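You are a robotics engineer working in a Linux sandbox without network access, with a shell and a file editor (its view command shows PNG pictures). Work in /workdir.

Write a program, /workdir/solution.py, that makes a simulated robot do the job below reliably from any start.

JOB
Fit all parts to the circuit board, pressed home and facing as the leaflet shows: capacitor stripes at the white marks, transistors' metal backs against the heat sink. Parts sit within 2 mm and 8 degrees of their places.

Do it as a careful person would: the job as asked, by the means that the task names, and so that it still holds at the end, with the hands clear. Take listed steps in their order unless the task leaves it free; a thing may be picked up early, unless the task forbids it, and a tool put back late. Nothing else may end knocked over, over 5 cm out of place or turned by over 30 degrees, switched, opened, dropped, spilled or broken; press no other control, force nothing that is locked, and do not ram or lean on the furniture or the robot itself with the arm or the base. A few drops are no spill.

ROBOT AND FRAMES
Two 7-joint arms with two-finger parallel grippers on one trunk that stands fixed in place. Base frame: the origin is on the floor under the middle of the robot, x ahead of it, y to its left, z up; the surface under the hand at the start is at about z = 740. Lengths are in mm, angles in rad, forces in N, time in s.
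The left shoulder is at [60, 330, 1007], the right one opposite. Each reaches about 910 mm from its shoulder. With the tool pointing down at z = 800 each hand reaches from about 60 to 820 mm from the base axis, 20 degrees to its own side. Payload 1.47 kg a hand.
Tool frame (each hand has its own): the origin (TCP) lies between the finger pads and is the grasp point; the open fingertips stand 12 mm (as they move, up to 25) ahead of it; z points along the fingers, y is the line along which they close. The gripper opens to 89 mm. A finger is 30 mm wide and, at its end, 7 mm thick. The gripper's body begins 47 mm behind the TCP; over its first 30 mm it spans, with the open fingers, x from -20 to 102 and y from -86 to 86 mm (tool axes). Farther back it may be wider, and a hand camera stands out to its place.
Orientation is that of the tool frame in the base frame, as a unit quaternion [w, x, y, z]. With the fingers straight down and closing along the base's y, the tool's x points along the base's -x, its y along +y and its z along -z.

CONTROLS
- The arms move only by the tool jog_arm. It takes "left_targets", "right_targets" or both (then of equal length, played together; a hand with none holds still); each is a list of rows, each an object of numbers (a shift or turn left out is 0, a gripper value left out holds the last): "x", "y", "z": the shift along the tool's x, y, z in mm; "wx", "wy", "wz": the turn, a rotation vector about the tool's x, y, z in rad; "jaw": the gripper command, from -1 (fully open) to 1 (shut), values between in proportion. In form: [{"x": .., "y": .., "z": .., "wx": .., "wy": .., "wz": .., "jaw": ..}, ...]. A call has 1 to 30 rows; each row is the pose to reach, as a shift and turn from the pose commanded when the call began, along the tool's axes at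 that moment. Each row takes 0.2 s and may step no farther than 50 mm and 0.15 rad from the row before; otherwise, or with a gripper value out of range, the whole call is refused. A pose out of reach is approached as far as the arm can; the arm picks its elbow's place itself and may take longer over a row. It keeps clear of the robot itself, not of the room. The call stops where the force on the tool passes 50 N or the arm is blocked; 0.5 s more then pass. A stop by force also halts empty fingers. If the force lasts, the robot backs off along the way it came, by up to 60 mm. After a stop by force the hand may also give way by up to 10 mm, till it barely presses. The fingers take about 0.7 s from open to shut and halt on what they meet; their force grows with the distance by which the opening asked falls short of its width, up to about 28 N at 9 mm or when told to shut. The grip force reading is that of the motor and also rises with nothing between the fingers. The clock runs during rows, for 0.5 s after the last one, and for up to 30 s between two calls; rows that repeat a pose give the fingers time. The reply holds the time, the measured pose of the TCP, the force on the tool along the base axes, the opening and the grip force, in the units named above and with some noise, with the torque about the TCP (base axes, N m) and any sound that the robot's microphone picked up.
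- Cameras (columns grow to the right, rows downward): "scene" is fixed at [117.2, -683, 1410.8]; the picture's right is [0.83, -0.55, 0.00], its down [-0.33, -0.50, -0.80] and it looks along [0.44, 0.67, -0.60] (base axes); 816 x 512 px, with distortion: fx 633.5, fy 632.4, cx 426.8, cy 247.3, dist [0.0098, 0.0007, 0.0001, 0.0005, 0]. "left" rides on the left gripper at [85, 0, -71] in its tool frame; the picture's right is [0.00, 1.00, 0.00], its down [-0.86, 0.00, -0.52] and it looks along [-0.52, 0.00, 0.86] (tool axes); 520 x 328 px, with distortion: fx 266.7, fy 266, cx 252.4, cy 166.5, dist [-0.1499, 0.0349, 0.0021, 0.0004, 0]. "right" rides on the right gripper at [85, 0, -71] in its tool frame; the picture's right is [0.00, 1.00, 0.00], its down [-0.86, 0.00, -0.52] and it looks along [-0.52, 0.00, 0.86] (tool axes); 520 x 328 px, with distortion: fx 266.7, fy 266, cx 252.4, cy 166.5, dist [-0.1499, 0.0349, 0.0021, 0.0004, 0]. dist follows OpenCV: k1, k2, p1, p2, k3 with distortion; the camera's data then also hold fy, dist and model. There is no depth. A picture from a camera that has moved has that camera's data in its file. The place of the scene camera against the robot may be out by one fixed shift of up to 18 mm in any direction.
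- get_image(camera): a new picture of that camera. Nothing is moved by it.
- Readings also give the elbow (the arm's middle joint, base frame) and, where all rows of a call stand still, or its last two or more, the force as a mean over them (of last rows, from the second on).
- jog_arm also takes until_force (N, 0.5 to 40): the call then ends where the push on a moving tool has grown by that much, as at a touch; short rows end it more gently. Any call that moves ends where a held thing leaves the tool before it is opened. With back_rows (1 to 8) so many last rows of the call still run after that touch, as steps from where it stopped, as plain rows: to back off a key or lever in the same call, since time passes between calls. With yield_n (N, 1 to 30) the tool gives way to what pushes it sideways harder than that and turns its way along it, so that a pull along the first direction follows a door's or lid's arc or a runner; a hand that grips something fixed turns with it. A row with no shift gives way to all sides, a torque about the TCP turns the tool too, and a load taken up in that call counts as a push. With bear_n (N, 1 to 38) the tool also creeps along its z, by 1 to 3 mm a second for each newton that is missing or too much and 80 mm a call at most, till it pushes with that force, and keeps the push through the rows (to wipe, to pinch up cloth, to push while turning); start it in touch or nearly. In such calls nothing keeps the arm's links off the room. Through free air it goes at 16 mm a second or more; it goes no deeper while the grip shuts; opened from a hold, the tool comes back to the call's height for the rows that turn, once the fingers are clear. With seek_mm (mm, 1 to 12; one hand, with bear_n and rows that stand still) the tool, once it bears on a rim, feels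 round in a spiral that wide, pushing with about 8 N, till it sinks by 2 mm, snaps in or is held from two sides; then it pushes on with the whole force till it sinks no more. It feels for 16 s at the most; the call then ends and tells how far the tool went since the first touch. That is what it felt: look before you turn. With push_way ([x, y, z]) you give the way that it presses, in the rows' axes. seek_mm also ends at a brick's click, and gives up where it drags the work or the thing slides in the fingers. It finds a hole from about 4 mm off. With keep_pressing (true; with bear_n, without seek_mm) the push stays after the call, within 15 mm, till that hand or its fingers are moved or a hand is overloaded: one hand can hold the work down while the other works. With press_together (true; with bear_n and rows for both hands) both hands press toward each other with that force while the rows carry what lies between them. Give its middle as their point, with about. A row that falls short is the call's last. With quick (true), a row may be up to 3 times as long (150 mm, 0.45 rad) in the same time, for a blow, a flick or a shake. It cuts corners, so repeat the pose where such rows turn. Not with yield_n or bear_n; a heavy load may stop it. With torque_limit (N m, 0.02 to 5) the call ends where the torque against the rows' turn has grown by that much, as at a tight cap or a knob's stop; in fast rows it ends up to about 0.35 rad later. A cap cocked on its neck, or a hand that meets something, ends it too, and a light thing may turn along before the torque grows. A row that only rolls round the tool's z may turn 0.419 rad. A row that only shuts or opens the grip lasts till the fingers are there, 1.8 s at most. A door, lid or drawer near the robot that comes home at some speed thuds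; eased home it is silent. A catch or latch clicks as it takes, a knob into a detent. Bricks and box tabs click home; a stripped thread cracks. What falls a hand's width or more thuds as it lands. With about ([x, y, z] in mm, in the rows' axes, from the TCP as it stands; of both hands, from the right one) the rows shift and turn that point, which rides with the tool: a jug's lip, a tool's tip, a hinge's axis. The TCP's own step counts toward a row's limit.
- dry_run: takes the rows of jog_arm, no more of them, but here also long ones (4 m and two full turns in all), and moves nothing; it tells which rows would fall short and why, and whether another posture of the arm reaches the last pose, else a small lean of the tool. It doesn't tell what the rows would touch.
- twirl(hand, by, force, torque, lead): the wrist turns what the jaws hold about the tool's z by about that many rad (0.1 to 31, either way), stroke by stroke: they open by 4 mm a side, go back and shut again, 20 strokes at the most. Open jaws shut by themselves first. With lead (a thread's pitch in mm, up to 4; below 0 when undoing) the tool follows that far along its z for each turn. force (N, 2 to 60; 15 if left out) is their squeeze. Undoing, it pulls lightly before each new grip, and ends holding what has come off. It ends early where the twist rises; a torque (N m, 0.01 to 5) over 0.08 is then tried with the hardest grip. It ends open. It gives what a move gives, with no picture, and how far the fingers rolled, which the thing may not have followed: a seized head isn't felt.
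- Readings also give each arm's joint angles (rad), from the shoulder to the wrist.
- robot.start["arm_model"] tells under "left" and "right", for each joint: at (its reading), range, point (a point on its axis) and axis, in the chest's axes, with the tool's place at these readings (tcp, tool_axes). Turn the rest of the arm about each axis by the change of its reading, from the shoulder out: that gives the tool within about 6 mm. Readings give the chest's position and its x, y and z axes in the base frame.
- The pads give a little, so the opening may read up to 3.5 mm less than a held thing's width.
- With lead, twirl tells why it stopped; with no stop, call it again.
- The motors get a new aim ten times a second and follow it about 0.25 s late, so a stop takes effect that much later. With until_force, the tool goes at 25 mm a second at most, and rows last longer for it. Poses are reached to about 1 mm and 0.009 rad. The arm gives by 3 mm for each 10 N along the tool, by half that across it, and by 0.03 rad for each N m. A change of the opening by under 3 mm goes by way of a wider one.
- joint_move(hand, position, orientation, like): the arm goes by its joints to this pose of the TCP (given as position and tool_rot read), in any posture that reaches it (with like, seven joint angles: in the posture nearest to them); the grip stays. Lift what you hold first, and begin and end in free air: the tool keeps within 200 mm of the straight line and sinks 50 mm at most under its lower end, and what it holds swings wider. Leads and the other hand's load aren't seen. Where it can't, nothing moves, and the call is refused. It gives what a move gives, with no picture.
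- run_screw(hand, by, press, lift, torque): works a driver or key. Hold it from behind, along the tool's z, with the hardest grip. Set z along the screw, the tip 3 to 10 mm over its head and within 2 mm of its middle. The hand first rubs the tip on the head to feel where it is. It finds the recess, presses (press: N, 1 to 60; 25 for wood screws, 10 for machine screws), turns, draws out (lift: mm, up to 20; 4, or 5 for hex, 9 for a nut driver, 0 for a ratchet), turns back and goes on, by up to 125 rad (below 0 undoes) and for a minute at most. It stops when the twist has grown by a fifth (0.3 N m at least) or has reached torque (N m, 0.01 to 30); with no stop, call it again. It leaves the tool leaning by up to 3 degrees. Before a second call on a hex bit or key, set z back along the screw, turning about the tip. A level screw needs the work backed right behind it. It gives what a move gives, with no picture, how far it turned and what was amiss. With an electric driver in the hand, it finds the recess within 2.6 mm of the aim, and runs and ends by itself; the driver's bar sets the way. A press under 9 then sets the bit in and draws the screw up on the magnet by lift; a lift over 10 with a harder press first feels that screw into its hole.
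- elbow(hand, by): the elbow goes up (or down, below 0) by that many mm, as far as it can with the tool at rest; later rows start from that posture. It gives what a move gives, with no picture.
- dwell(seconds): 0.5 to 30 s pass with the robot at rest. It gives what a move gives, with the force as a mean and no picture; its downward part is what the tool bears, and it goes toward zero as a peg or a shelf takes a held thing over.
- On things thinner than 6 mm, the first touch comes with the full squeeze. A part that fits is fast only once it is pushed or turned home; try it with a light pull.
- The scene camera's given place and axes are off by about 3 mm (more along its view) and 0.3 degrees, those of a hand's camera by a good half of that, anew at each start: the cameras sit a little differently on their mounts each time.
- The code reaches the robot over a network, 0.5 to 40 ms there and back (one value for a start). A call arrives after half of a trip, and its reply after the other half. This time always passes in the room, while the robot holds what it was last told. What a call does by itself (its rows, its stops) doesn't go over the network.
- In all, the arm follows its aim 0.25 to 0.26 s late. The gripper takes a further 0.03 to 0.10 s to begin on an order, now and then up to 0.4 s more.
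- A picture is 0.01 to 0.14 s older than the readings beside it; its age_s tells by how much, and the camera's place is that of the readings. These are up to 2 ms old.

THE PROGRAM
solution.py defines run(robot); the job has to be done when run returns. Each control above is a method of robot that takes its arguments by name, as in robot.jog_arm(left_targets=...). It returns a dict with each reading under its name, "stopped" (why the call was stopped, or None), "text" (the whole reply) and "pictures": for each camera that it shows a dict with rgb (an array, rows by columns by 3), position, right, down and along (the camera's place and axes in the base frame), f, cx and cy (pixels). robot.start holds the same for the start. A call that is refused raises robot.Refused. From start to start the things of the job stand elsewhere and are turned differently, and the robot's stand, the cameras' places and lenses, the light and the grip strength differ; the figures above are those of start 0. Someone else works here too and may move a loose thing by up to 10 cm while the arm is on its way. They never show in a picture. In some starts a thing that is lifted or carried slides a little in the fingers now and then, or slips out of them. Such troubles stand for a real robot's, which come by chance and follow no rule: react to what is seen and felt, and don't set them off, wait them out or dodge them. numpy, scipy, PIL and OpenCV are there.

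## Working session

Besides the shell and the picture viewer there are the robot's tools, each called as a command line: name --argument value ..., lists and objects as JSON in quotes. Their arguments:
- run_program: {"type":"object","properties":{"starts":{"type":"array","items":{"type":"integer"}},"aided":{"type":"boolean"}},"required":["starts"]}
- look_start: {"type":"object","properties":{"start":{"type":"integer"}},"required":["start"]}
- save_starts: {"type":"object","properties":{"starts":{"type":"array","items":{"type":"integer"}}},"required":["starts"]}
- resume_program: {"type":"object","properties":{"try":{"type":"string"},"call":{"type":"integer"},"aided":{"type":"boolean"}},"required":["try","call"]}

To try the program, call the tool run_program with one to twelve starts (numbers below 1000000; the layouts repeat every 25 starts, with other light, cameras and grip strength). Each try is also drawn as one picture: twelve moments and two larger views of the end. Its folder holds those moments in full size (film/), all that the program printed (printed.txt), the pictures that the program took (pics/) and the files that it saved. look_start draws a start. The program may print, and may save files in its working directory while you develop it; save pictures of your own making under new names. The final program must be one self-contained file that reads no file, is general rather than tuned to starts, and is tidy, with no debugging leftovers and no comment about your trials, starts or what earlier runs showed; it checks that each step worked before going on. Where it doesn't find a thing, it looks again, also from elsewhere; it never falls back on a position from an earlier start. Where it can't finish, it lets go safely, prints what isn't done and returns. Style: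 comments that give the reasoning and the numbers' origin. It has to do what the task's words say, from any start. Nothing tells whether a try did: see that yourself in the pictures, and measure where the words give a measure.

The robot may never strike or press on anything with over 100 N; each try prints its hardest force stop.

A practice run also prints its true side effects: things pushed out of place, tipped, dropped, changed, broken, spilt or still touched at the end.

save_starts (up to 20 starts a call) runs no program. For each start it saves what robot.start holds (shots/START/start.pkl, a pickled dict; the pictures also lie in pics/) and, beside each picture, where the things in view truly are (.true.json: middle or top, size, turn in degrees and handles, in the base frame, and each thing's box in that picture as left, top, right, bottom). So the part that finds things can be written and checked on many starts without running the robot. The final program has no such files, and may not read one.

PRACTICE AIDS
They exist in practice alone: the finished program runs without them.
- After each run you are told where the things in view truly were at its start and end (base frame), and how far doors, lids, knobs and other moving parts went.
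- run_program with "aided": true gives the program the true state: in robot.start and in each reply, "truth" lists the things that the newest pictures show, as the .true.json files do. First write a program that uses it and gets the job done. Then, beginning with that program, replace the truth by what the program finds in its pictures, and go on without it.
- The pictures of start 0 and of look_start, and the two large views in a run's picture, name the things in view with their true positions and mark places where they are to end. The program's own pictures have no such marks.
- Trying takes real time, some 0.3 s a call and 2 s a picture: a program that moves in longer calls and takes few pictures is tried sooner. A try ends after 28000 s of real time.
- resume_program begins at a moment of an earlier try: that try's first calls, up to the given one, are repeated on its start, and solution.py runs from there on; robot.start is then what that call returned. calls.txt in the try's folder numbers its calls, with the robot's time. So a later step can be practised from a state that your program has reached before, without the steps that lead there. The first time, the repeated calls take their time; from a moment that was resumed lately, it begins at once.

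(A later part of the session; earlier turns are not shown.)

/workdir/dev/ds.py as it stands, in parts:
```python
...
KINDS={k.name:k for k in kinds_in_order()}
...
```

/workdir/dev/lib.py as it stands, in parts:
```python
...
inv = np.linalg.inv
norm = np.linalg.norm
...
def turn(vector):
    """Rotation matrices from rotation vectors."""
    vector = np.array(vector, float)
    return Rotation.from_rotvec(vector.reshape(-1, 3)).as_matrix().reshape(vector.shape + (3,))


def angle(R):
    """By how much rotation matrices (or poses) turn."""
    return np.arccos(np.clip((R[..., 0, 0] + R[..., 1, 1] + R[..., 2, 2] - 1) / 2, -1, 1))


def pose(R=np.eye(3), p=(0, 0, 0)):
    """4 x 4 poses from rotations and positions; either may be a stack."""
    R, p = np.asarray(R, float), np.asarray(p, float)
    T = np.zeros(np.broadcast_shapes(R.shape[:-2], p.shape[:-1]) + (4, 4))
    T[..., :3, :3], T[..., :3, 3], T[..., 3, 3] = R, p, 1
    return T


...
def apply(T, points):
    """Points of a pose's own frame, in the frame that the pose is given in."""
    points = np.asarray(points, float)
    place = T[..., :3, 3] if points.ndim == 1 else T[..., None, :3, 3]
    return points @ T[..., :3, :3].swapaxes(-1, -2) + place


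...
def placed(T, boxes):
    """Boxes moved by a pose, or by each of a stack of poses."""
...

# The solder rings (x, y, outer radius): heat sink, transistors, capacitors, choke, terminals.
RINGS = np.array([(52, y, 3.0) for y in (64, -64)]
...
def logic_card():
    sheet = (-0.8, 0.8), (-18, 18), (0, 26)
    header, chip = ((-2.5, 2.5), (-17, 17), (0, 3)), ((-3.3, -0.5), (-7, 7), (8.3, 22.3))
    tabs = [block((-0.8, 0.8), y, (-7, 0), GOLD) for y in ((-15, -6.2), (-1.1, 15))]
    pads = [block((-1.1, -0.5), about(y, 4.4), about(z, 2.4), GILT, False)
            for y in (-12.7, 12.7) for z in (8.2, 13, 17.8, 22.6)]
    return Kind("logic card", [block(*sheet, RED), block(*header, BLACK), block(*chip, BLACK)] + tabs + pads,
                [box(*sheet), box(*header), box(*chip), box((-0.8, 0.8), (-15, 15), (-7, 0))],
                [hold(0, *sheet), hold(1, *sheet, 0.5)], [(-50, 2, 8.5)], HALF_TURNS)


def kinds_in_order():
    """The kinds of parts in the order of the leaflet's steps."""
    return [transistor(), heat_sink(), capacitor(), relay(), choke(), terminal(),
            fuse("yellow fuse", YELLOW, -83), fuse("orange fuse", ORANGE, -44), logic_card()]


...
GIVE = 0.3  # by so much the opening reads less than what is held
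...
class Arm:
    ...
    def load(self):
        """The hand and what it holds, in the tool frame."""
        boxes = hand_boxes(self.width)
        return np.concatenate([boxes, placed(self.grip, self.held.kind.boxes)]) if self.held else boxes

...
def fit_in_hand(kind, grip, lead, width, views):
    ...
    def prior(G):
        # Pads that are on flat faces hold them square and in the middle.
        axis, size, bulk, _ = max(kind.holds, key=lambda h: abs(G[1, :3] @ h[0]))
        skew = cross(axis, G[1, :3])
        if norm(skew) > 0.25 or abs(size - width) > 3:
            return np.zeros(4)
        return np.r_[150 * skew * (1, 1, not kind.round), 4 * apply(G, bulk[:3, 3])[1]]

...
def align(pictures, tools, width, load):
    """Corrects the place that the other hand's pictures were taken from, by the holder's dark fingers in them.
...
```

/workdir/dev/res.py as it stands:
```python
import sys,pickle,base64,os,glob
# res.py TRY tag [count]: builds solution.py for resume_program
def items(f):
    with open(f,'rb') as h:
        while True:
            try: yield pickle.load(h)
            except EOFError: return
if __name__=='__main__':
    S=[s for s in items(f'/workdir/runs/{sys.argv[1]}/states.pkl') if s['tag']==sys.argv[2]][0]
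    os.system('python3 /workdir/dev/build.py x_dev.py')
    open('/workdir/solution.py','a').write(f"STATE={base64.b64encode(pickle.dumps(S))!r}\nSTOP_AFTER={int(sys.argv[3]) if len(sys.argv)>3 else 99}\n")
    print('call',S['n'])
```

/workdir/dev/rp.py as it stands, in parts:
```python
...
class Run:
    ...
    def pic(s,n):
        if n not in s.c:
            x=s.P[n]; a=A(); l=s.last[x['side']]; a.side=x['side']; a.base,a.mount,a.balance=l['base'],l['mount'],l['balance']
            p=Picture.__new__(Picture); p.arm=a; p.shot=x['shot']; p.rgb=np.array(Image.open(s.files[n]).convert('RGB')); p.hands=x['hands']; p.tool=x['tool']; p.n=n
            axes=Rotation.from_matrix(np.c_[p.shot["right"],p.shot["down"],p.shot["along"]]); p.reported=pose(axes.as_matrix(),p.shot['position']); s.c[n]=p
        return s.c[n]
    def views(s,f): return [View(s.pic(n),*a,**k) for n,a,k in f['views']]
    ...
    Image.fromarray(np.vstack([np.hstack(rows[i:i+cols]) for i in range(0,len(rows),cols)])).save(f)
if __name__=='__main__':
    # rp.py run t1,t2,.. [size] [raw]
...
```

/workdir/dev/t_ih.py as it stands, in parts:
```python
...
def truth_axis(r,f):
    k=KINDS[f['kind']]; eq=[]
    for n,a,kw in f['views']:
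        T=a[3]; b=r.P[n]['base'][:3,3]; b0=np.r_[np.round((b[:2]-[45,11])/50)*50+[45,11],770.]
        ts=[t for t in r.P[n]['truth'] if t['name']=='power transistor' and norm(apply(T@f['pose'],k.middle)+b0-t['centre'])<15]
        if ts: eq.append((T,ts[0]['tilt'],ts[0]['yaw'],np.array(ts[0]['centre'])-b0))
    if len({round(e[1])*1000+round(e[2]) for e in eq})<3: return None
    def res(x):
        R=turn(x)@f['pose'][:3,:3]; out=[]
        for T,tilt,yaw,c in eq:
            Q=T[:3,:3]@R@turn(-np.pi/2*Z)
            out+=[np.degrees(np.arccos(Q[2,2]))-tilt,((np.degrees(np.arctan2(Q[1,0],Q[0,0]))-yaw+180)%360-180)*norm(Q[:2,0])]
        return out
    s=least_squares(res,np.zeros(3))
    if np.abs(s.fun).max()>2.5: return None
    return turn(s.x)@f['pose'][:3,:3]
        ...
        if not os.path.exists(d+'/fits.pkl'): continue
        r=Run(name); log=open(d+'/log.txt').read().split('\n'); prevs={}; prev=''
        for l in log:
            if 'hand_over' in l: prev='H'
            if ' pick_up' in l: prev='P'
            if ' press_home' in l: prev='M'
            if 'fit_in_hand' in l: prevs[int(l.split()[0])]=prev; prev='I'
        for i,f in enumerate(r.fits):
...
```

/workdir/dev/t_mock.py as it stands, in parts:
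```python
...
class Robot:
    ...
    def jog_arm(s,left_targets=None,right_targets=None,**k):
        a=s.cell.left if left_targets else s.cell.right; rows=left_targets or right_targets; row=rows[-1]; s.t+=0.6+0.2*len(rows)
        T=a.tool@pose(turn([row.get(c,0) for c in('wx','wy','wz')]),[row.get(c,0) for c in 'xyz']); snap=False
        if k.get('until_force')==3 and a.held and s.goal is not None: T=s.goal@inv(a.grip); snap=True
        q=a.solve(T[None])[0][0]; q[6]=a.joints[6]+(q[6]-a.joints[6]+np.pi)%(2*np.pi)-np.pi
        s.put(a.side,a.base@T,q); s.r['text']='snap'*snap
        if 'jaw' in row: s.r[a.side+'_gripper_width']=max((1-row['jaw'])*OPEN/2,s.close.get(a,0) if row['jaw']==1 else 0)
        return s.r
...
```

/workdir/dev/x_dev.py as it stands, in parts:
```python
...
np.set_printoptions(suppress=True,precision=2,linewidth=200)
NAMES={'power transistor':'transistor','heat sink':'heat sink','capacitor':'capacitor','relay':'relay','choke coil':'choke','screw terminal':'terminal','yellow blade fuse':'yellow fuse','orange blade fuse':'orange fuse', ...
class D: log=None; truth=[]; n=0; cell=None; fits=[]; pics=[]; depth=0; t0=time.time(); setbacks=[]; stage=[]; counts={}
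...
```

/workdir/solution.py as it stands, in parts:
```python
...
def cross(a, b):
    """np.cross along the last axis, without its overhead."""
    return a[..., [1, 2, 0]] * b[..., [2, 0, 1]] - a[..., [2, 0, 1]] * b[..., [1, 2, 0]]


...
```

```bash
cd /workdir/dev; export OMP_NUM_THREADS=1 OPENBLAS_NUM_THREADS=1; nproc; cat > t_ih2.py <<'E'
from rp import *
import pickle,os,inspect as I,multiprocessing as mp,time
from scipy.optimize import least_squares
NAMES={'power transistor':'transistor','heat sink':'heat sink','capacitor':'capacitor','relay':'relay','choke coil':'choke','screw terminal':'terminal','yellow blade fuse':'yellow fuse','orange blade fuse':'orange fuse','logic card':'logic card'}
def truth_R(r,f):
    k=KINDS[f['kind']]; eq=[]
    for n,a,kw in f['views']:
        T=a[3]; b=r.P[n]['base'][:3,3]; b0=np.r_[np.round((b[:2]-[45,11])/50)*50+[45,11],770.]
        ts=[t for t in r.P[n]['truth'] if NAMES.get(t['name'])==k.name and norm(apply(T@f['pose'],k.middle)+b0-t['centre'])<15]
        if ts: eq.append((T,ts[0]['tilt'],ts[0]['yaw']))
    if len({round(e[1])*1000+round(e[2]) for e in eq})<3: return None
    for W in k.ways:
        def res(x):
            R=turn(x)@(f['pose']@W)[:3,:3]; out=[]
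            for T,tilt,yaw in eq:
                Q=T[:3,:3]@R@turn(-np.pi/2*Z)
                out+=[np.degrees(np.arccos(Q[2,2]))-tilt,((np.degrees(np.arctan2(Q[1,0],Q[0,0]))-yaw+180)%360-180)*norm(Q[:2,0])]
            return out
        s=least_squares(res,np.zeros(3))
        if np.abs(s.fun).max()<2.5: return turn(s.x)@f['pose'][:3,:3]
src=I.getsource(lib.fit_in_hand)
def variant(wt):
    s=src.replace("            return np.zeros(4)\n","            return np.r_[np.zeros(4), held]\n").replace("4 * apply(G, bulk[:3, 3])[1]]","4 * apply(G, bulk[:3, 3])[1], held]")
    s=s.replace("        # Pads that are on flat",f"        D = G @ inv(grip)\n        held = {wt} * D[0, 2] * (angle(D) < 0.35)\n        # Pads that are on flat")
    g=dict(vars(lib)); exec(s,g); return g['fit_in_hand'],g
WTS=[0,50,90]
VS=[variant(w) for w in WTS]
def one(name):
    r=Run(name); out=[]; prevs={}; prev=''; seen={}
    for l in open(r.dir+'/log.txt'):
        if 'hand_over' in l: prev='H'
        if ' pick_up' in l: prev='P'
        if ' press_home' in l: prev='M'
        if 'fit_in_hand' in l: prevs[int(l.split()[0])]=prev; prev='I'
    for i,f in enumerate(r.fits):
        if 'inspect' not in f['stage']: continue
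        seen[f['kind']]=seen.get(f['kind'],0)+1
        if seen[f['kind']]>(8 if f['kind']=='transistor' else 0 if f['kind']=='heat sink' else 1): continue
        R=truth_R(r,f)
        if R is None: continue
        k=KINDS[f['kind']]; side=r.P[f['views'][0][0]]['side']; w=f['widths'][side=='right']
        ps=[r.pic(v[0]) for v in f['views'][1:]]
        k.radius<50 and align(ps,[v[1][3] for v in f["views"][1:]],w,placed(f["seed"],k.boxes))
        V=r.views(f); res=[f['seed']]; qs=[]
        for fn,g in VS:
            lib.RANDOM=g['RANDOM']=np.random.default_rng(i); fit=fn(k,f['seed'],80,w+GIVE,V); res.append(fit.pose); qs.append(fit.quality)
        e=[min(np.degrees(angle(pose(R.T@(G@W)[:3,:3]))) if not k.round else np.degrees(np.arccos(min(1,R[:,2]@G[:3,2]))) for W in k.ways) for G in res]
        out.append((name,round(f['t']),k.name,prevs.get(round(f['t']),'?'),w,e,qs)); r.c.clear()
    return out
if __name__=='__main__':
    names=[d.split('/')[-1] for d in sorted(glob.glob('/workdir/runs/02[46]_start*'))]
    with mp.Pool(2) as P: out=sum(P.map(one,names,1),[])
    pickle.dump(out,open('/tmp/ih2.pkl','wb')); np.set_printoptions(precision=1,suppress=True)
    for n in KINDS:
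        for sel in (['PH<8','PH>8','MI<99'] if n=='transistor' else ['PHMI<99']):
            x=[o for o in out if o[2]==n and o[3] in sel and eval(str(o[4])+sel.lstrip('PHMI'))]
            if x: E=np.array([o[5] for o in x]); print(f'{n:12s}',sel,len(x),'med',np.median(E,0),'90',np.percentile(E,90,0),'max',E.max(0),'q',np.mean([o[6] for o in x],0).round(2).tolist())
E
time timeout 570 python3 t_ih2.py
```

```text
1
transistor   PH<8 81 med [1.  1.8 1.  1. ] 90 [2.3 4.6 2.3 2.2] max [ 3.2 25.4 25.4 25.4] q [1.22, 1.22, 1.21]
transistor   PH>8 15 med [1.5 1.6 1.7 1.7] 90 [ 4.7 25.1  6.5 23.9] max [ 9.3 41.5 36.5 41.5] q [1.25, 1.24, 1.24]
transistor   MI<99 7 med [5.2 1.7 3.8 3.9] 90 [32.4  2.8  6.7  7.8] max [67.   3.1  7.1  9. ] q [1.04, 0.98, 0.97]
capacitor    PHMI<99 19 med [1.3 0.7 0.7 0.7] 90 [2.7 1.6 1.6 1.6] max [3.5 3.4 3.4 3.4] q [1.48, 1.48, 1.48]
relay        PHMI<99 19 med [1.3 1.  1.3 0.8] 90 [2.2 1.6 1.5 1.6] max [2.6 1.8 1.7 1.7] q [1.45, 1.45, 1.45]
choke        PHMI<99 18 med [2.1 2.  1.5 1.5] 90 [4.4 3.5 2.7 2.7] max [27.6  4.8  3.8  3.8] q [1.41, 1.41, 1.39]
terminal     PHMI<99 19 med [1.3 0.7 0.7 0.9] 90 [2.7 1.1 1.3 1.7] max [177.7   1.9   2.    2.1] q [1.61, 1.61, 1.6]
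yellow fuse  PHMI<99 18 med [1.3 1.4 1.2 1.2] 90 [2.5 1.7 1.9 1.7] max [4.2 2.1 2.1 2.7] q [1.38, 1.38, 1.37]
orange fuse  PHMI<99 18 med [1.6 0.8 0.9 0.8] 90 [3.5 2.1 1.7 2.6] max [8.6 6.8 6.8 7.1] q [1.47, 1.47, 1.46]
logic card   PHMI<99 19 med [0.9 0.4 0.4 0.4] 90 [1.7 0.8 0.9 1. ] max [3.3 1.8 1.9 1.9] q [1.73, 1.72, 1.73]
real	2m8.194s
user	3m46.394s
sys	0m3.025s
```

```bash
cd /workdir/dev; python3 -c "
import pickle,numpy as np
for o in pickle.load(open('/tmp/ih2.pkl','rb')):
    if max(o[5][1:])>5 or o[3] in 'MI': print(o[:5],np.round(o[5],1),np.round(o[6],2))
"; cat x_exp.py; cat x_e3.py | head -40
```

```text
('024_start104', 184, 'transistor', 'P', 4.8) [0.8 5.1 0.8 0.8] [1.26 1.4  1.29]
('024_start105', 234, 'transistor', 'P', 15.8) [5.7 5.  5.  4.9] [1.56 1.59 1.58]
('024_start107', 352, 'transistor', 'M', 5.1) [4.  0.4 3.2 3.7] [1.55 1.51 1.51]
('024_start111', 670, 'transistor', 'M', 15.9) [67.   1.9  1.9  1.9] [0.95 0.95 0.95]
('024_start112', 126, 'transistor', 'P', 4.9) [ 1.  15.   0.8  0.7] [1.18 1.23 1.21]
('024_start112', 252, 'transistor', 'P', 4.4) [1.1 5.  1.4 1.2] [1.27 1.27 1.27]
('024_start124', 371, 'transistor', 'M', 4.9) [5.2 1.4 4.8 5.1] [1.06 0.99 0.99]
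('024_start124', 415, 'transistor', 'M', 4.9) [4.1 0.9 3.6 3.9] [1.32 1.28 1.27]
('026_start101', 396, 'transistor', 'M', 4.7) [9.4 1.7 7.1 9. ] [1.6  1.31 1.26]
('026_start106', 170, 'transistor', 'M', 4.8) [3.8 3.1 3.8 3.8] [-0.31 -0.27 -0.25]
('026_start106', 342, 'transistor', 'P', 15.8) [ 1.5 41.5  7.1 41.5] [0.75 0.7  0.75]
('026_start106', 423, 'transistor', 'P', 16.1) [9.3 7.9 5.6 0.9] [0.96 0.87 0.87]
('026_start106', 459, 'transistor', 'H', 5.0) [ 0.5 25.4 25.4 25.4] [0.24 0.24 0.24]
('026_start106', 516, 'transistor', 'P', 15.9) [ 1.5 36.5 36.5 36.5] [0.23 0.23 0.23]
('026_start108', 1418, 'orange fuse', 'P', 30.1) [8.6 6.8 6.8 7.1] [1.13 1.11 1.06]
('026_start116', 318, 'transistor', 'P', 4.8) [2.3 5.8 0.6 1.9] [1.25 1.14 1.15]
('026_start116', 350, 'transistor', 'M', 4.8) [7.4 2.5 6.4 7.1] [1.14 1.1  1.08]

# ===== experiment: skips the survey with a stored state =====
import base64
def start_from_state(robot):
    SS=pickle.loads(base64.b64decode(STATES)); pos=np.array(robot.start['pictures']['scene']['position'])
    num,S=min(SS.items(),key=lambda s:norm(np.array(s[1]['start']['pictures']['scene']['position'])-pos)); known=norm(np.array(S['start']['pictures']['scene']['position'])-pos)<0.01; D.num=num=num if known else -1
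    def survey(cell):
        for a in cell.arms: a.draw_elbow_in()
        K={k.name:k for k in cell.kinds}; cell.bench=np.r_[BENCH,ROOM]; cell.leaflet=S['leaflet']; cell.unexplored=S['unexplored']
        for a in cell.arms: b,m,a.balance,_=S['arms'][a.side]; a.set_frames(b,m)
        for name,T,home in S['parts']: cell.parts.append(Part(K[name],T))
    if known: Cell.survey=survey; Cell.follow_board=lambda *a:None
    global fill; f=fill
    def fill(cell,kind,home):
        if not wanted(num,kind,home): return None
        r=f(cell,kind,home); D.setbacks.append(f'[{kind.name}: {r}]'); return None
def true_now(arm,kind):
    r=D.cell.robot.get_image(camera=arm.side); D.n+=1
    b=D.cell.right.base[:3,3]; b0=np.r_[np.round((b[:2]-[45,11])/50)*50+[45,11],770.]
    ts=[t for t in r.get('truth',[]) if NAMES.get(t['name'])==kind.name]; at=(arm.tool)[:3,3]+b0
    fx=[(np.array(t['centre'])-b0).round(1).tolist()+[t['yaw'],t['tilt']] for t in r.get('truth',[]) if 'fixt' in t['name']]
    if not ts: return f'TRUE none {fx}'
    t=min(ts,key=lambda t:norm(at-t['centre']))
    return f"TRUE {(np.array(t['centre'])-b0).round(1)} yaw{t['yaw']} tilt{t['tilt']} fix{fx}"
_bd=bear_down
def bear_down(arm,*a,**k):
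    r=_bd(arm,*a,**k)
    if arm.held: L('   ',true_now(arm,arm.held.kind),f"tool tilt {np.degrees(Rotation.from_matrix((arm.tool@arm.grip)[:3,:3]).as_rotvec()).round(1)}")
    return r
_run2=run
def run(robot):
    start_from_state(robot); _run2(robot)
def wanted(num,kind,home):
    if num in (36,49,-1): return kind.name=='capacitor' and home is kind.homes[0]
    return kind.name in('relay','yellow fuse','orange fuse','logic card')
LIMIT=700; REAL=1500
def socket_try(arm):
    if D.num in (3,5,27): bear_down(arm,10,12,yield_n=1.5)
    else: bear_down(arm,12,seek_mm=1.5)
_kp=Cell.known_part
def kp(self,kind,least):
    if kind.name=='capacitor':
        for p in self.parts:
            if p.kind is kind and p.middle[0]>110: p.setbacks=50
    return _kp(self,kind,least)
Cell.known_part=kp
_sl=Arm.slide
def sl(arm,*a,**k):
    r=_sl(arm,*a,**k)
    if D.stage[-1:]==['pull_free'] and arm.held and arm.held.kind.name=='capacitor': L('rock lean',round(np.degrees(lean(arm.tool))),arm.tool[:3,2],'F',arm.reading('force'),'M',arm.reading('moment'),'w',arm.width,true_now(arm,arm.held.kind))
    return r
Arm.slide=sl
```

```bash
cd /workdir; sed -n 404,413p runs/026_start106/calls.txt; cat > /tmp/e1.py <<'E'
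import numpy as np
from scipy.spatial.transform import Rotation as Ro
def run(robot):
    S={'r':robot.start}
    def R():
        w,*v=S['r']['left_tool_rot']; return Ro.from_quat([*v,w]).as_matrix()
    def tr(tag):
        r=S['r']; g=robot.get_image(camera='left'); p=np.array(r['left_position'])
        t=min([t for t in g['truth'] if 'trans' in t['name']],key=lambda t:np.linalg.norm(p[:2]-t['centre'][:2]))
        f=[(u['centre'],u['tilt']) for u in g['truth'] if 'fixt' in u['name']]
        print(tag,p,'F',r['left_force'],'w',r['left_gripper_width'],t['centre'],t['yaw'],t['tilt'],f,[l for l in r['text'].split('\n') if 'heard' in l],str(r['stopped'])[:20])
    def go(ds,**k):
        rows=[]
        for d in ds:
            v=R().T@np.array(d[:3],float); w=R().T@np.array(d[3:] or [0,0,0],float)
            rows.append(dict(zip(('x','y','z','wx','wy','wz'),map(float,np.r_[v,w]))))
        S['r']=robot.jog_arm(left_targets=rows,**k)
    tr('start')
    for i in range(6):
        go([(0,0,1.5)]*3); tr('up')
    go([(0,0,-4.5),(0,0,-9),(0,0,-9)]); tr('back')
    go([(0,0,2.5)]*3); tr('pre')
    for ax in (0,1):
      for s in (1,-2,1):
        d=[0,0,0]; d[ax]=2.5*s; w=np.cross([0,0,1],d)/22
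        go([tuple(np.r_[d,w]*k/3) for k in (1,2,3,3)]); tr(f'wig{ax}{s}')
    for s in (1,-2,1):
        go([(0,0,0,0,0,0.1*s*k/3) for k in (1,2,3,3)]); tr(f'tw{s}')
    go([(0,0,-2.5)]*3); tr('down')
    S['r']=robot.jog_arm(left_targets=[{}]*2,bear_n=12,seek_mm=1.5,push_way=(-R()[2]).tolist()); tr('seek')
E
cp /tmp/e1.py solution.py
```

```text
404 685.1 s jog_arm
405 686.8 s jog_arm
406 687.8 s jog_arm
407 688.9 s jog_arm
408 690.0 s jog_arm
409 691.2 s jog_arm
410 692.1 s jog_arm
411 694.1 s jog_arm
412 695.6 s jog_arm
413 697.0 s joint_move
```

resume_program --try "026_start106" --call 406 --aided true

```text
start 106: the program ran to its end; ended at 727 s after 39 calls; force stops 0; side effects: pcb transistor1 is still touched; picture: runs/027_start106/film.png
truly, at the start (base frame, mm): power transistor middle [440.0, 286.0, 771.0], turned -90.0 degrees; power transistor middle [440.0, 238.0, 771.0], turned -90.0 degrees; power transistor middle [440.0, 190.0, 771.0], turned 90.0 degrees; power transistor middle [440.0, 142.0, 771.0], turned -90.0 degrees; heat sink middle [510.0, 211.0, 778.0], turned -90.0 degrees; capacitor middle [597.0, -211.0, 759.0], turned -122.0 degrees; capacitor middle [625.0, -323.0, 753.0], turned 135.0 degrees; capacitor middle [574.0, -462.0, 753.0], turned 100.0 degrees; choke coil middle [665.0, -179.0, 753.0], turned -36.0 degrees; relay middle [282.0, -148.0, 768.0], turned -88.0 degrees; screw terminal middle [287.0, 351.0, 747.0], turned 160.0 degrees; screw terminal middle [597.0, 231.0, 750.0], turned 69.0 degrees; logic card middle [374.0, 146.0, 772.0], turned -90.0 degrees; orange blade fuse middle [485.0, -437.0, 744.0], turned 92.0 degrees; yellow blade fuse middle [572.0, -273.0, 755.0], turned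 19.0 degrees; circuit board fixture middle [445.0, -39.0, 766.0], turned -90.0 degrees
truly, at the end (base frame, mm): power transistor middle [440.0, 286.0, 771.0], turned -90.0 degrees; power transistor middle [484.0, -57.0, 778.0], turned -91.0 degrees; power transistor middle [482.0, -21.0, 778.0], turned -90.0 degrees; power transistor middle [482.0, 15.0, 778.0], turned -90.0 degrees; capacitor middle [597.0, -211.0, 759.0], turned -122.0 degrees; capacitor middle [625.0, -323.0, 753.0], turned 135.0 degrees; capacitor middle [574.0, -462.0, 753.0], turned 100.0 degrees; choke coil middle [665.0, -179.0, 753.0], turned -36.0 degrees; relay middle [282.0, -148.0, 768.0], turned -88.0 degrees; screw terminal middle [287.0, 351.0, 747.0], turned 160.0 degrees; logic card middle [374.0, 146.0, 772.0], turned -90.0 degrees; orange blade fuse middle [485.0, -437.0, 744.0], turned 92.0 degrees; yellow blade fuse middle [572.0, -273.0, 755.0], turned 19.0 degrees; circuit board fixture middle [444.0, -39.0, 766.0], turned -90.0 degrees; controller job board middle [410.0, -39.0, 751.0], turned -90.0 degrees; controller leaflet middle [764.0, 20.0, 873.0], turned -87.0 degrees
start [483.6 -55.2 803.6] F [1.7, 0.0, -0.6] w 5.2 [485.0, -57.0, 778.0] -90.0 1 [([445.0, -39.0, 766.0], 0)] [] None
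up [483.5 -55.1 803.7] F [3.4, -1.3, -2.2] w 5.2 [485.0, -57.0, 778.0] -89.0 1 [([445.0, -39.0, 766.0], 0)] [] None
up [483.5 -55.  803.9] F [5.2, -2.1, -4.1] w 5.2 [485.0, -57.0, 778.0] -89.0 1 [([445.0, -39.0, 766.0], 0)] [] None
up [483.  -54.2 804.2] F [3.7, -2.1, -5.5] w 5.2 [484.0, -56.0, 779.0] -89.0 1 [([444.0, -39.0, 766.0], 0)] [] None
up [482.8 -54.  804.6] F [4.1, -1.3, -6.2] w 5.2 [484.0, -56.0, 779.0] -89.0 1 [([444.0, -39.0, 766.0], 0)] [] None
up [482.5 -53.8 805.9] F [3.0, -0.6, -7.9] w 5.2 [484.0, -56.0, 780.0] -89.0 2 [([443.0, -39.0, 766.0], 0)] [] None
up [482.2 -54.2 809.2] F [-0.7, 2.4, -9.5] w 5.2 [483.0, -56.0, 784.0] -89.0 2 [([443.0, -39.0, 768.0], 2)] [] None
back [483.1 -54.3 805.6] F [-3.3, 4.9, -2.0] w 5.2 [484.0, -56.0, 780.0] -89.0 1 [([444.0, -39.0, 766.0], 0)] [] None
pre [483.1 -54.4 805.8] F [-2.7, 2.3, -4.4] w 5.2 [484.0, -56.0, 780.0] -89.0 1 [([444.0, -39.0, 766.0], 0)] [] None
wig01 [486.2 -54.5 805.9] F [0.0, 2.9, -5.2] w 5.2 [485.0, -56.0, 780.0] -89.0 3 [([444.0, -39.0, 766.0], 0)] [] None
wig0-2 [479.6 -55.  806.1] F [-1.5, 3.4, -4.2] w 5.8 [483.0, -57.0, 780.0] -89.0 5 [([444.0, -39.0, 766.0], 0)] [] None
wig01 [483.1 -55.3 806.6] F [-1.1, 2.5, -3.0] w 5.2 [484.0, -57.0, 781.0] -89.0 2 [([444.0, -39.0, 766.0], 0)] [] None
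wig11 [483.  -51.3 806.2] F [-2.9, 5.1, -2.8] w 5.2 [484.0, -56.0, 781.0] -89.0 5 [([444.0, -39.0, 766.0], 0)] [] None
wig1-2 [482.8 -59.4 806.9] F [-0.4, -2.9, -3.5] w 5.2 [484.0, -58.0, 781.0] -89.0 7 [([444.0, -39.0, 766.0], 0)] [] None
wig11 [482.9 -55.1 806.8] F [-2.1, -0.3, -0.6] w 5.2 [484.0, -57.0, 781.0] -89.0 1 [([444.0, -39.0, 766.0], 0)] [] None
tw1 [482.9 -55.  807. ] F [-1.3, -1.2, -0.3] w 6.2 [484.0, -57.0, 781.0] -88.0 1 [([444.0, -39.0, 766.0], 0)] [] None
tw-2 [483.1 -54.6 806.9] F [-3.6, -1.0, 1.5] w 5.3 [484.0, -57.0, 781.0] -91.0 1 [([444.0, -39.0, 766.0], 0)] [] None
tw1 [483.2 -54.7 806.8] F [-3.1, 0.1, 0.9] w 5.1 [484.0, -57.0, 781.0] -89.0 1 [([444.0, -39.0, 766.0], 0)] [] None
down [483.2 -54.7 806.6] F [-5.3, 1.8, 5.7] w 5.1 [484.0, -57.0, 781.0] -89.0 1 [([444.0, -39.0, 766.0], 0)] [] None
seek [483.3 -54.6 803.8] F [-3.6, 2.0, 10.3] w 5.1 [484.0, -57.0, 778.0] -91.0 1 [([444.0, -39.0, 766.0], 0)] [] None
```

```bash
cd /workdir; python3 - <<'E'
s=open('/tmp/e1.py').read()
s=s[:s.index("    tr('start')")]+'''    tr('start')
    for i in range(4):
        ds=[]
        for k in range(1,17):
            d=np.array([np.sin(k*np.pi/2),np.sin(k*np.pi/4),0])*2.5
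            ds.append(tuple(np.r_[d,np.cross([0,0,1],d)/25]))
        go(ds,bear_n=5,push_way=R()[2].tolist()); tr('wob')
        if S['r']['left_position'][2]>825: break
'''
open('solution.py','w').write(s)
E
grep -h "joint_move" runs/026_start10[0-3]/log.txt | awk '{for(i=1;i<=NF;i++) if($i=="F") print $(i+3)}' | tr -d ']' | sort -n | awk '{a[NR]=$1} END{print a[1],a[2],a[3],a[int(NR/2)],a[NR]}'; grep -n "pin_length" src/m2*.py
```

```text
-2.1 -2.0 -2.0 -0.2 1.1
69:        self.pin_length, self.height = -self.corners[:, 2].min(), self.corners[:, 2].max()
```

resume_program --try "026_start106" --call 406 --aided true

```text
start 106: the program ran to its end; ended at 703 s after 9 calls; force stops 0; side effects: pcb transistor1 is still touched; picture: runs/028_start106/film.png
truly, at the start (base frame, mm): power transistor middle [440.0, 286.0, 771.0], turned -90.0 degrees; power transistor middle [440.0, 238.0, 771.0], turned -90.0 degrees; power transistor middle [440.0, 190.0, 771.0], turned 90.0 degrees; power transistor middle [440.0, 142.0, 771.0], turned -90.0 degrees; heat sink middle [510.0, 211.0, 778.0], turned -90.0 degrees; capacitor middle [597.0, -211.0, 759.0], turned -122.0 degrees; capacitor middle [625.0, -323.0, 753.0], turned 135.0 degrees; capacitor middle [574.0, -462.0, 753.0], turned 100.0 degrees; choke coil middle [665.0, -179.0, 753.0], turned -36.0 degrees; relay middle [282.0, -148.0, 768.0], turned -88.0 degrees; screw terminal middle [287.0, 351.0, 747.0], turned 160.0 degrees; screw terminal middle [597.0, 231.0, 750.0], turned 69.0 degrees; logic card middle [374.0, 146.0, 772.0], turned -90.0 degrees; orange blade fuse middle [485.0, -437.0, 744.0], turned 92.0 degrees; yellow blade fuse middle [572.0, -273.0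, 755.0], turned 19.0 degrees; circuit board fixture middle [445.0, -39.0, 766.0], turned -90.0 degrees
truly, at the end (base frame, mm): power transistor middle [440.0, 286.0, 771.0], turned -90.0 degrees; power transistor middle [484.0, -55.0, 781.0], turned -89.0 degrees; power transistor middle [482.0, -20.0, 778.0], turned -89.0 degrees; power transistor middle [481.0, 16.0, 778.0], turned -89.0 degrees; capacitor middle [597.0, -211.0, 759.0], turned -122.0 degrees; capacitor middle [625.0, -323.0, 753.0], turned 135.0 degrees; capacitor middle [574.0, -462.0, 753.0], turned 100.0 degrees; choke coil middle [665.0, -179.0, 753.0], turned -36.0 degrees; relay middle [282.0, -148.0, 768.0], turned -88.0 degrees; screw terminal middle [287.0, 351.0, 747.0], turned 160.0 degrees; logic card middle [374.0, 146.0, 772.0], turned -90.0 degrees; orange blade fuse middle [485.0, -437.0, 744.0], turned 92.0 degrees; yellow blade fuse middle [572.0, -273.0, 755.0], turned 19.0 degrees; circuit board fixture middle [443.0, -38.0, 766.0], turned -89.0 degrees; controller job board middle [410.0, -39.0, 751.0], turned -90.0 degrees; controller leaflet middle [764.0, 20.0, 873.0], turned -87.0 degrees
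start [483.6 -55.2 803.6] F [1.7, 0.0, -0.6] w 5.2 [485.0, -57.0, 778.0] -90.0 1 [([445.0, -39.0, 766.0], 0)] [] None
wob [483.1 -54.  805.4] F [-1.9, -0.2, -3.0] w 5.2 [484.0, -56.0, 779.0] -89.0 1 [([443.0, -39.0, 766.0], 0)] [] None
wob [482.8 -54.3 806.9] F [-1.3, -0.3, -4.1] w 5.2 [484.0, -56.0, 779.0] -89.0 1 [([443.0, -38.0, 766.0], 0)] [] None
wob [483.1 -53.8 808.2] F [-0.9, 0.4, -4.9] w 5.2 [484.0, -55.0, 780.0] -89.0 1 [([443.0, -38.0, 766.0], 0)] [] None
wob [482.8 -53.9 809.3] F [-0.5, 0.8, -2.4] w 5.2 [484.0, -55.0, 781.0] -89.0 1 [([443.0, -38.0, 766.0], 0)] [] None
```

```bash
cd /workdir; python3 - <<'E'
s=open('/tmp/e1.py').read()
s=s[:s.index("    tr('start')")]+'''    tr('start')
    for i in range(4):
        ds=[]
        for k in range(1,31):
            d=np.array([np.sin(k*np.pi/3),0,0])*4
            ds.append(tuple(np.r_[d,np.cross([0,0,1],d)/33]))
        go(ds,bear_n=7,push_way=R()[2].tolist()); tr('wob')
        if S['r']['left_position'][2]>825: break
'''
open('solution.py','w').write(s)
E
```

```text
(no output)
```

resume_program --try "026_start106" --call 406 --aided true

```text
start 106: the program ran to its end; ended at 714 s after 9 calls; force stops 0; side effects: pcb transistor1 is still touched; picture: runs/029_start106/film.png
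truly, at the start (base frame, mm): power transistor middle [440.0, 286.0, 771.0], turned -90.0 degrees; power transistor middle [440.0, 238.0, 771.0], turned -90.0 degrees; power transistor middle [440.0, 190.0, 771.0], turned 90.0 degrees; power transistor middle [440.0, 142.0, 771.0], turned -90.0 degrees; heat sink middle [510.0, 211.0, 778.0], turned -90.0 degrees; capacitor middle [597.0, -211.0, 759.0], turned -122.0 degrees; capacitor middle [625.0, -323.0, 753.0], turned 135.0 degrees; capacitor middle [574.0, -462.0, 753.0], turned 100.0 degrees; choke coil middle [665.0, -179.0, 753.0], turned -36.0 degrees; relay middle [282.0, -148.0, 768.0], turned -88.0 degrees; screw terminal middle [287.0, 351.0, 747.0], turned 160.0 degrees; screw terminal middle [597.0, 231.0, 750.0], turned 69.0 degrees; logic card middle [374.0, 146.0, 772.0], turned -90.0 degrees; orange blade fuse middle [485.0, -437.0, 744.0], turned 92.0 degrees; yellow blade fuse middle [572.0, -273.0, 755.0], turned 19.0 degrees; circuit board fixture middle [445.0, -39.0, 766.0], turned -90.0 degrees
truly, at the end (base frame, mm): power transistor middle [484.0, -56.0, 863.0], turned -88.0 degrees; power transistor middle [485.0, -18.0, 778.0], turned -88.0 degrees; power transistor middle [484.0, 18.0, 778.0], turned -88.0 degrees; capacitor middle [597.0, -211.0, 759.0], turned -122.0 degrees; capacitor middle [625.0, -323.0, 753.0], turned 135.0 degrees; capacitor middle [574.0, -462.0, 753.0], turned 100.0 degrees; choke coil middle [665.0, -179.0, 753.0], turned -36.0 degrees; relay middle [282.0, -148.0, 768.0], turned -88.0 degrees; logic card middle [374.0, 146.0, 772.0], turned -90.0 degrees; orange blade fuse middle [485.0, -437.0, 744.0], turned 92.0 degrees; yellow blade fuse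 middle [572.0, -273.0, 755.0], turned 19.0 degrees; circuit board fixture middle [447.0, -37.0, 766.0], turned -88.0 degrees; controller job board middle [410.0, -39.0, 751.0], turned -90.0 degrees; controller leaflet middle [764.0, 20.0, 873.0], turned -87.0 degrees
start [483.6 -55.2 803.6] F [1.7, 0.0, -0.6] w 5.2 [485.0, -57.0, 778.0] -90.0 1 [([445.0, -39.0, 766.0], 0)] [] None
wob [483.  -54.8 807.1] F [-0.4, 0.1, -6.5] w 5.2 [484.0, -56.0, 780.0] -89.0 2 [([443.0, -38.0, 766.0], 0)] [] None
wob [483.  -54.8 810.1] F [0.5, 2.2, -5.3] w 5.2 [484.0, -56.0, 781.0] -89.0 3 [([444.0, -38.0, 766.0], 0)] [] None
wob [482.4 -54.6 813.5] F [0.5, -0.2, -7.2] w 5.2 [483.0, -56.0, 783.0] -89.0 4 [([443.0, -38.0, 766.0], 0)] [] None
wob [482.3 -55.  893.8] F [0.5, -0.5, 0.1] w 4.9 [484.0, -56.0, 863.0] -88.0 4 [([447.0, -37.0, 766.0], 0)] [] None
```

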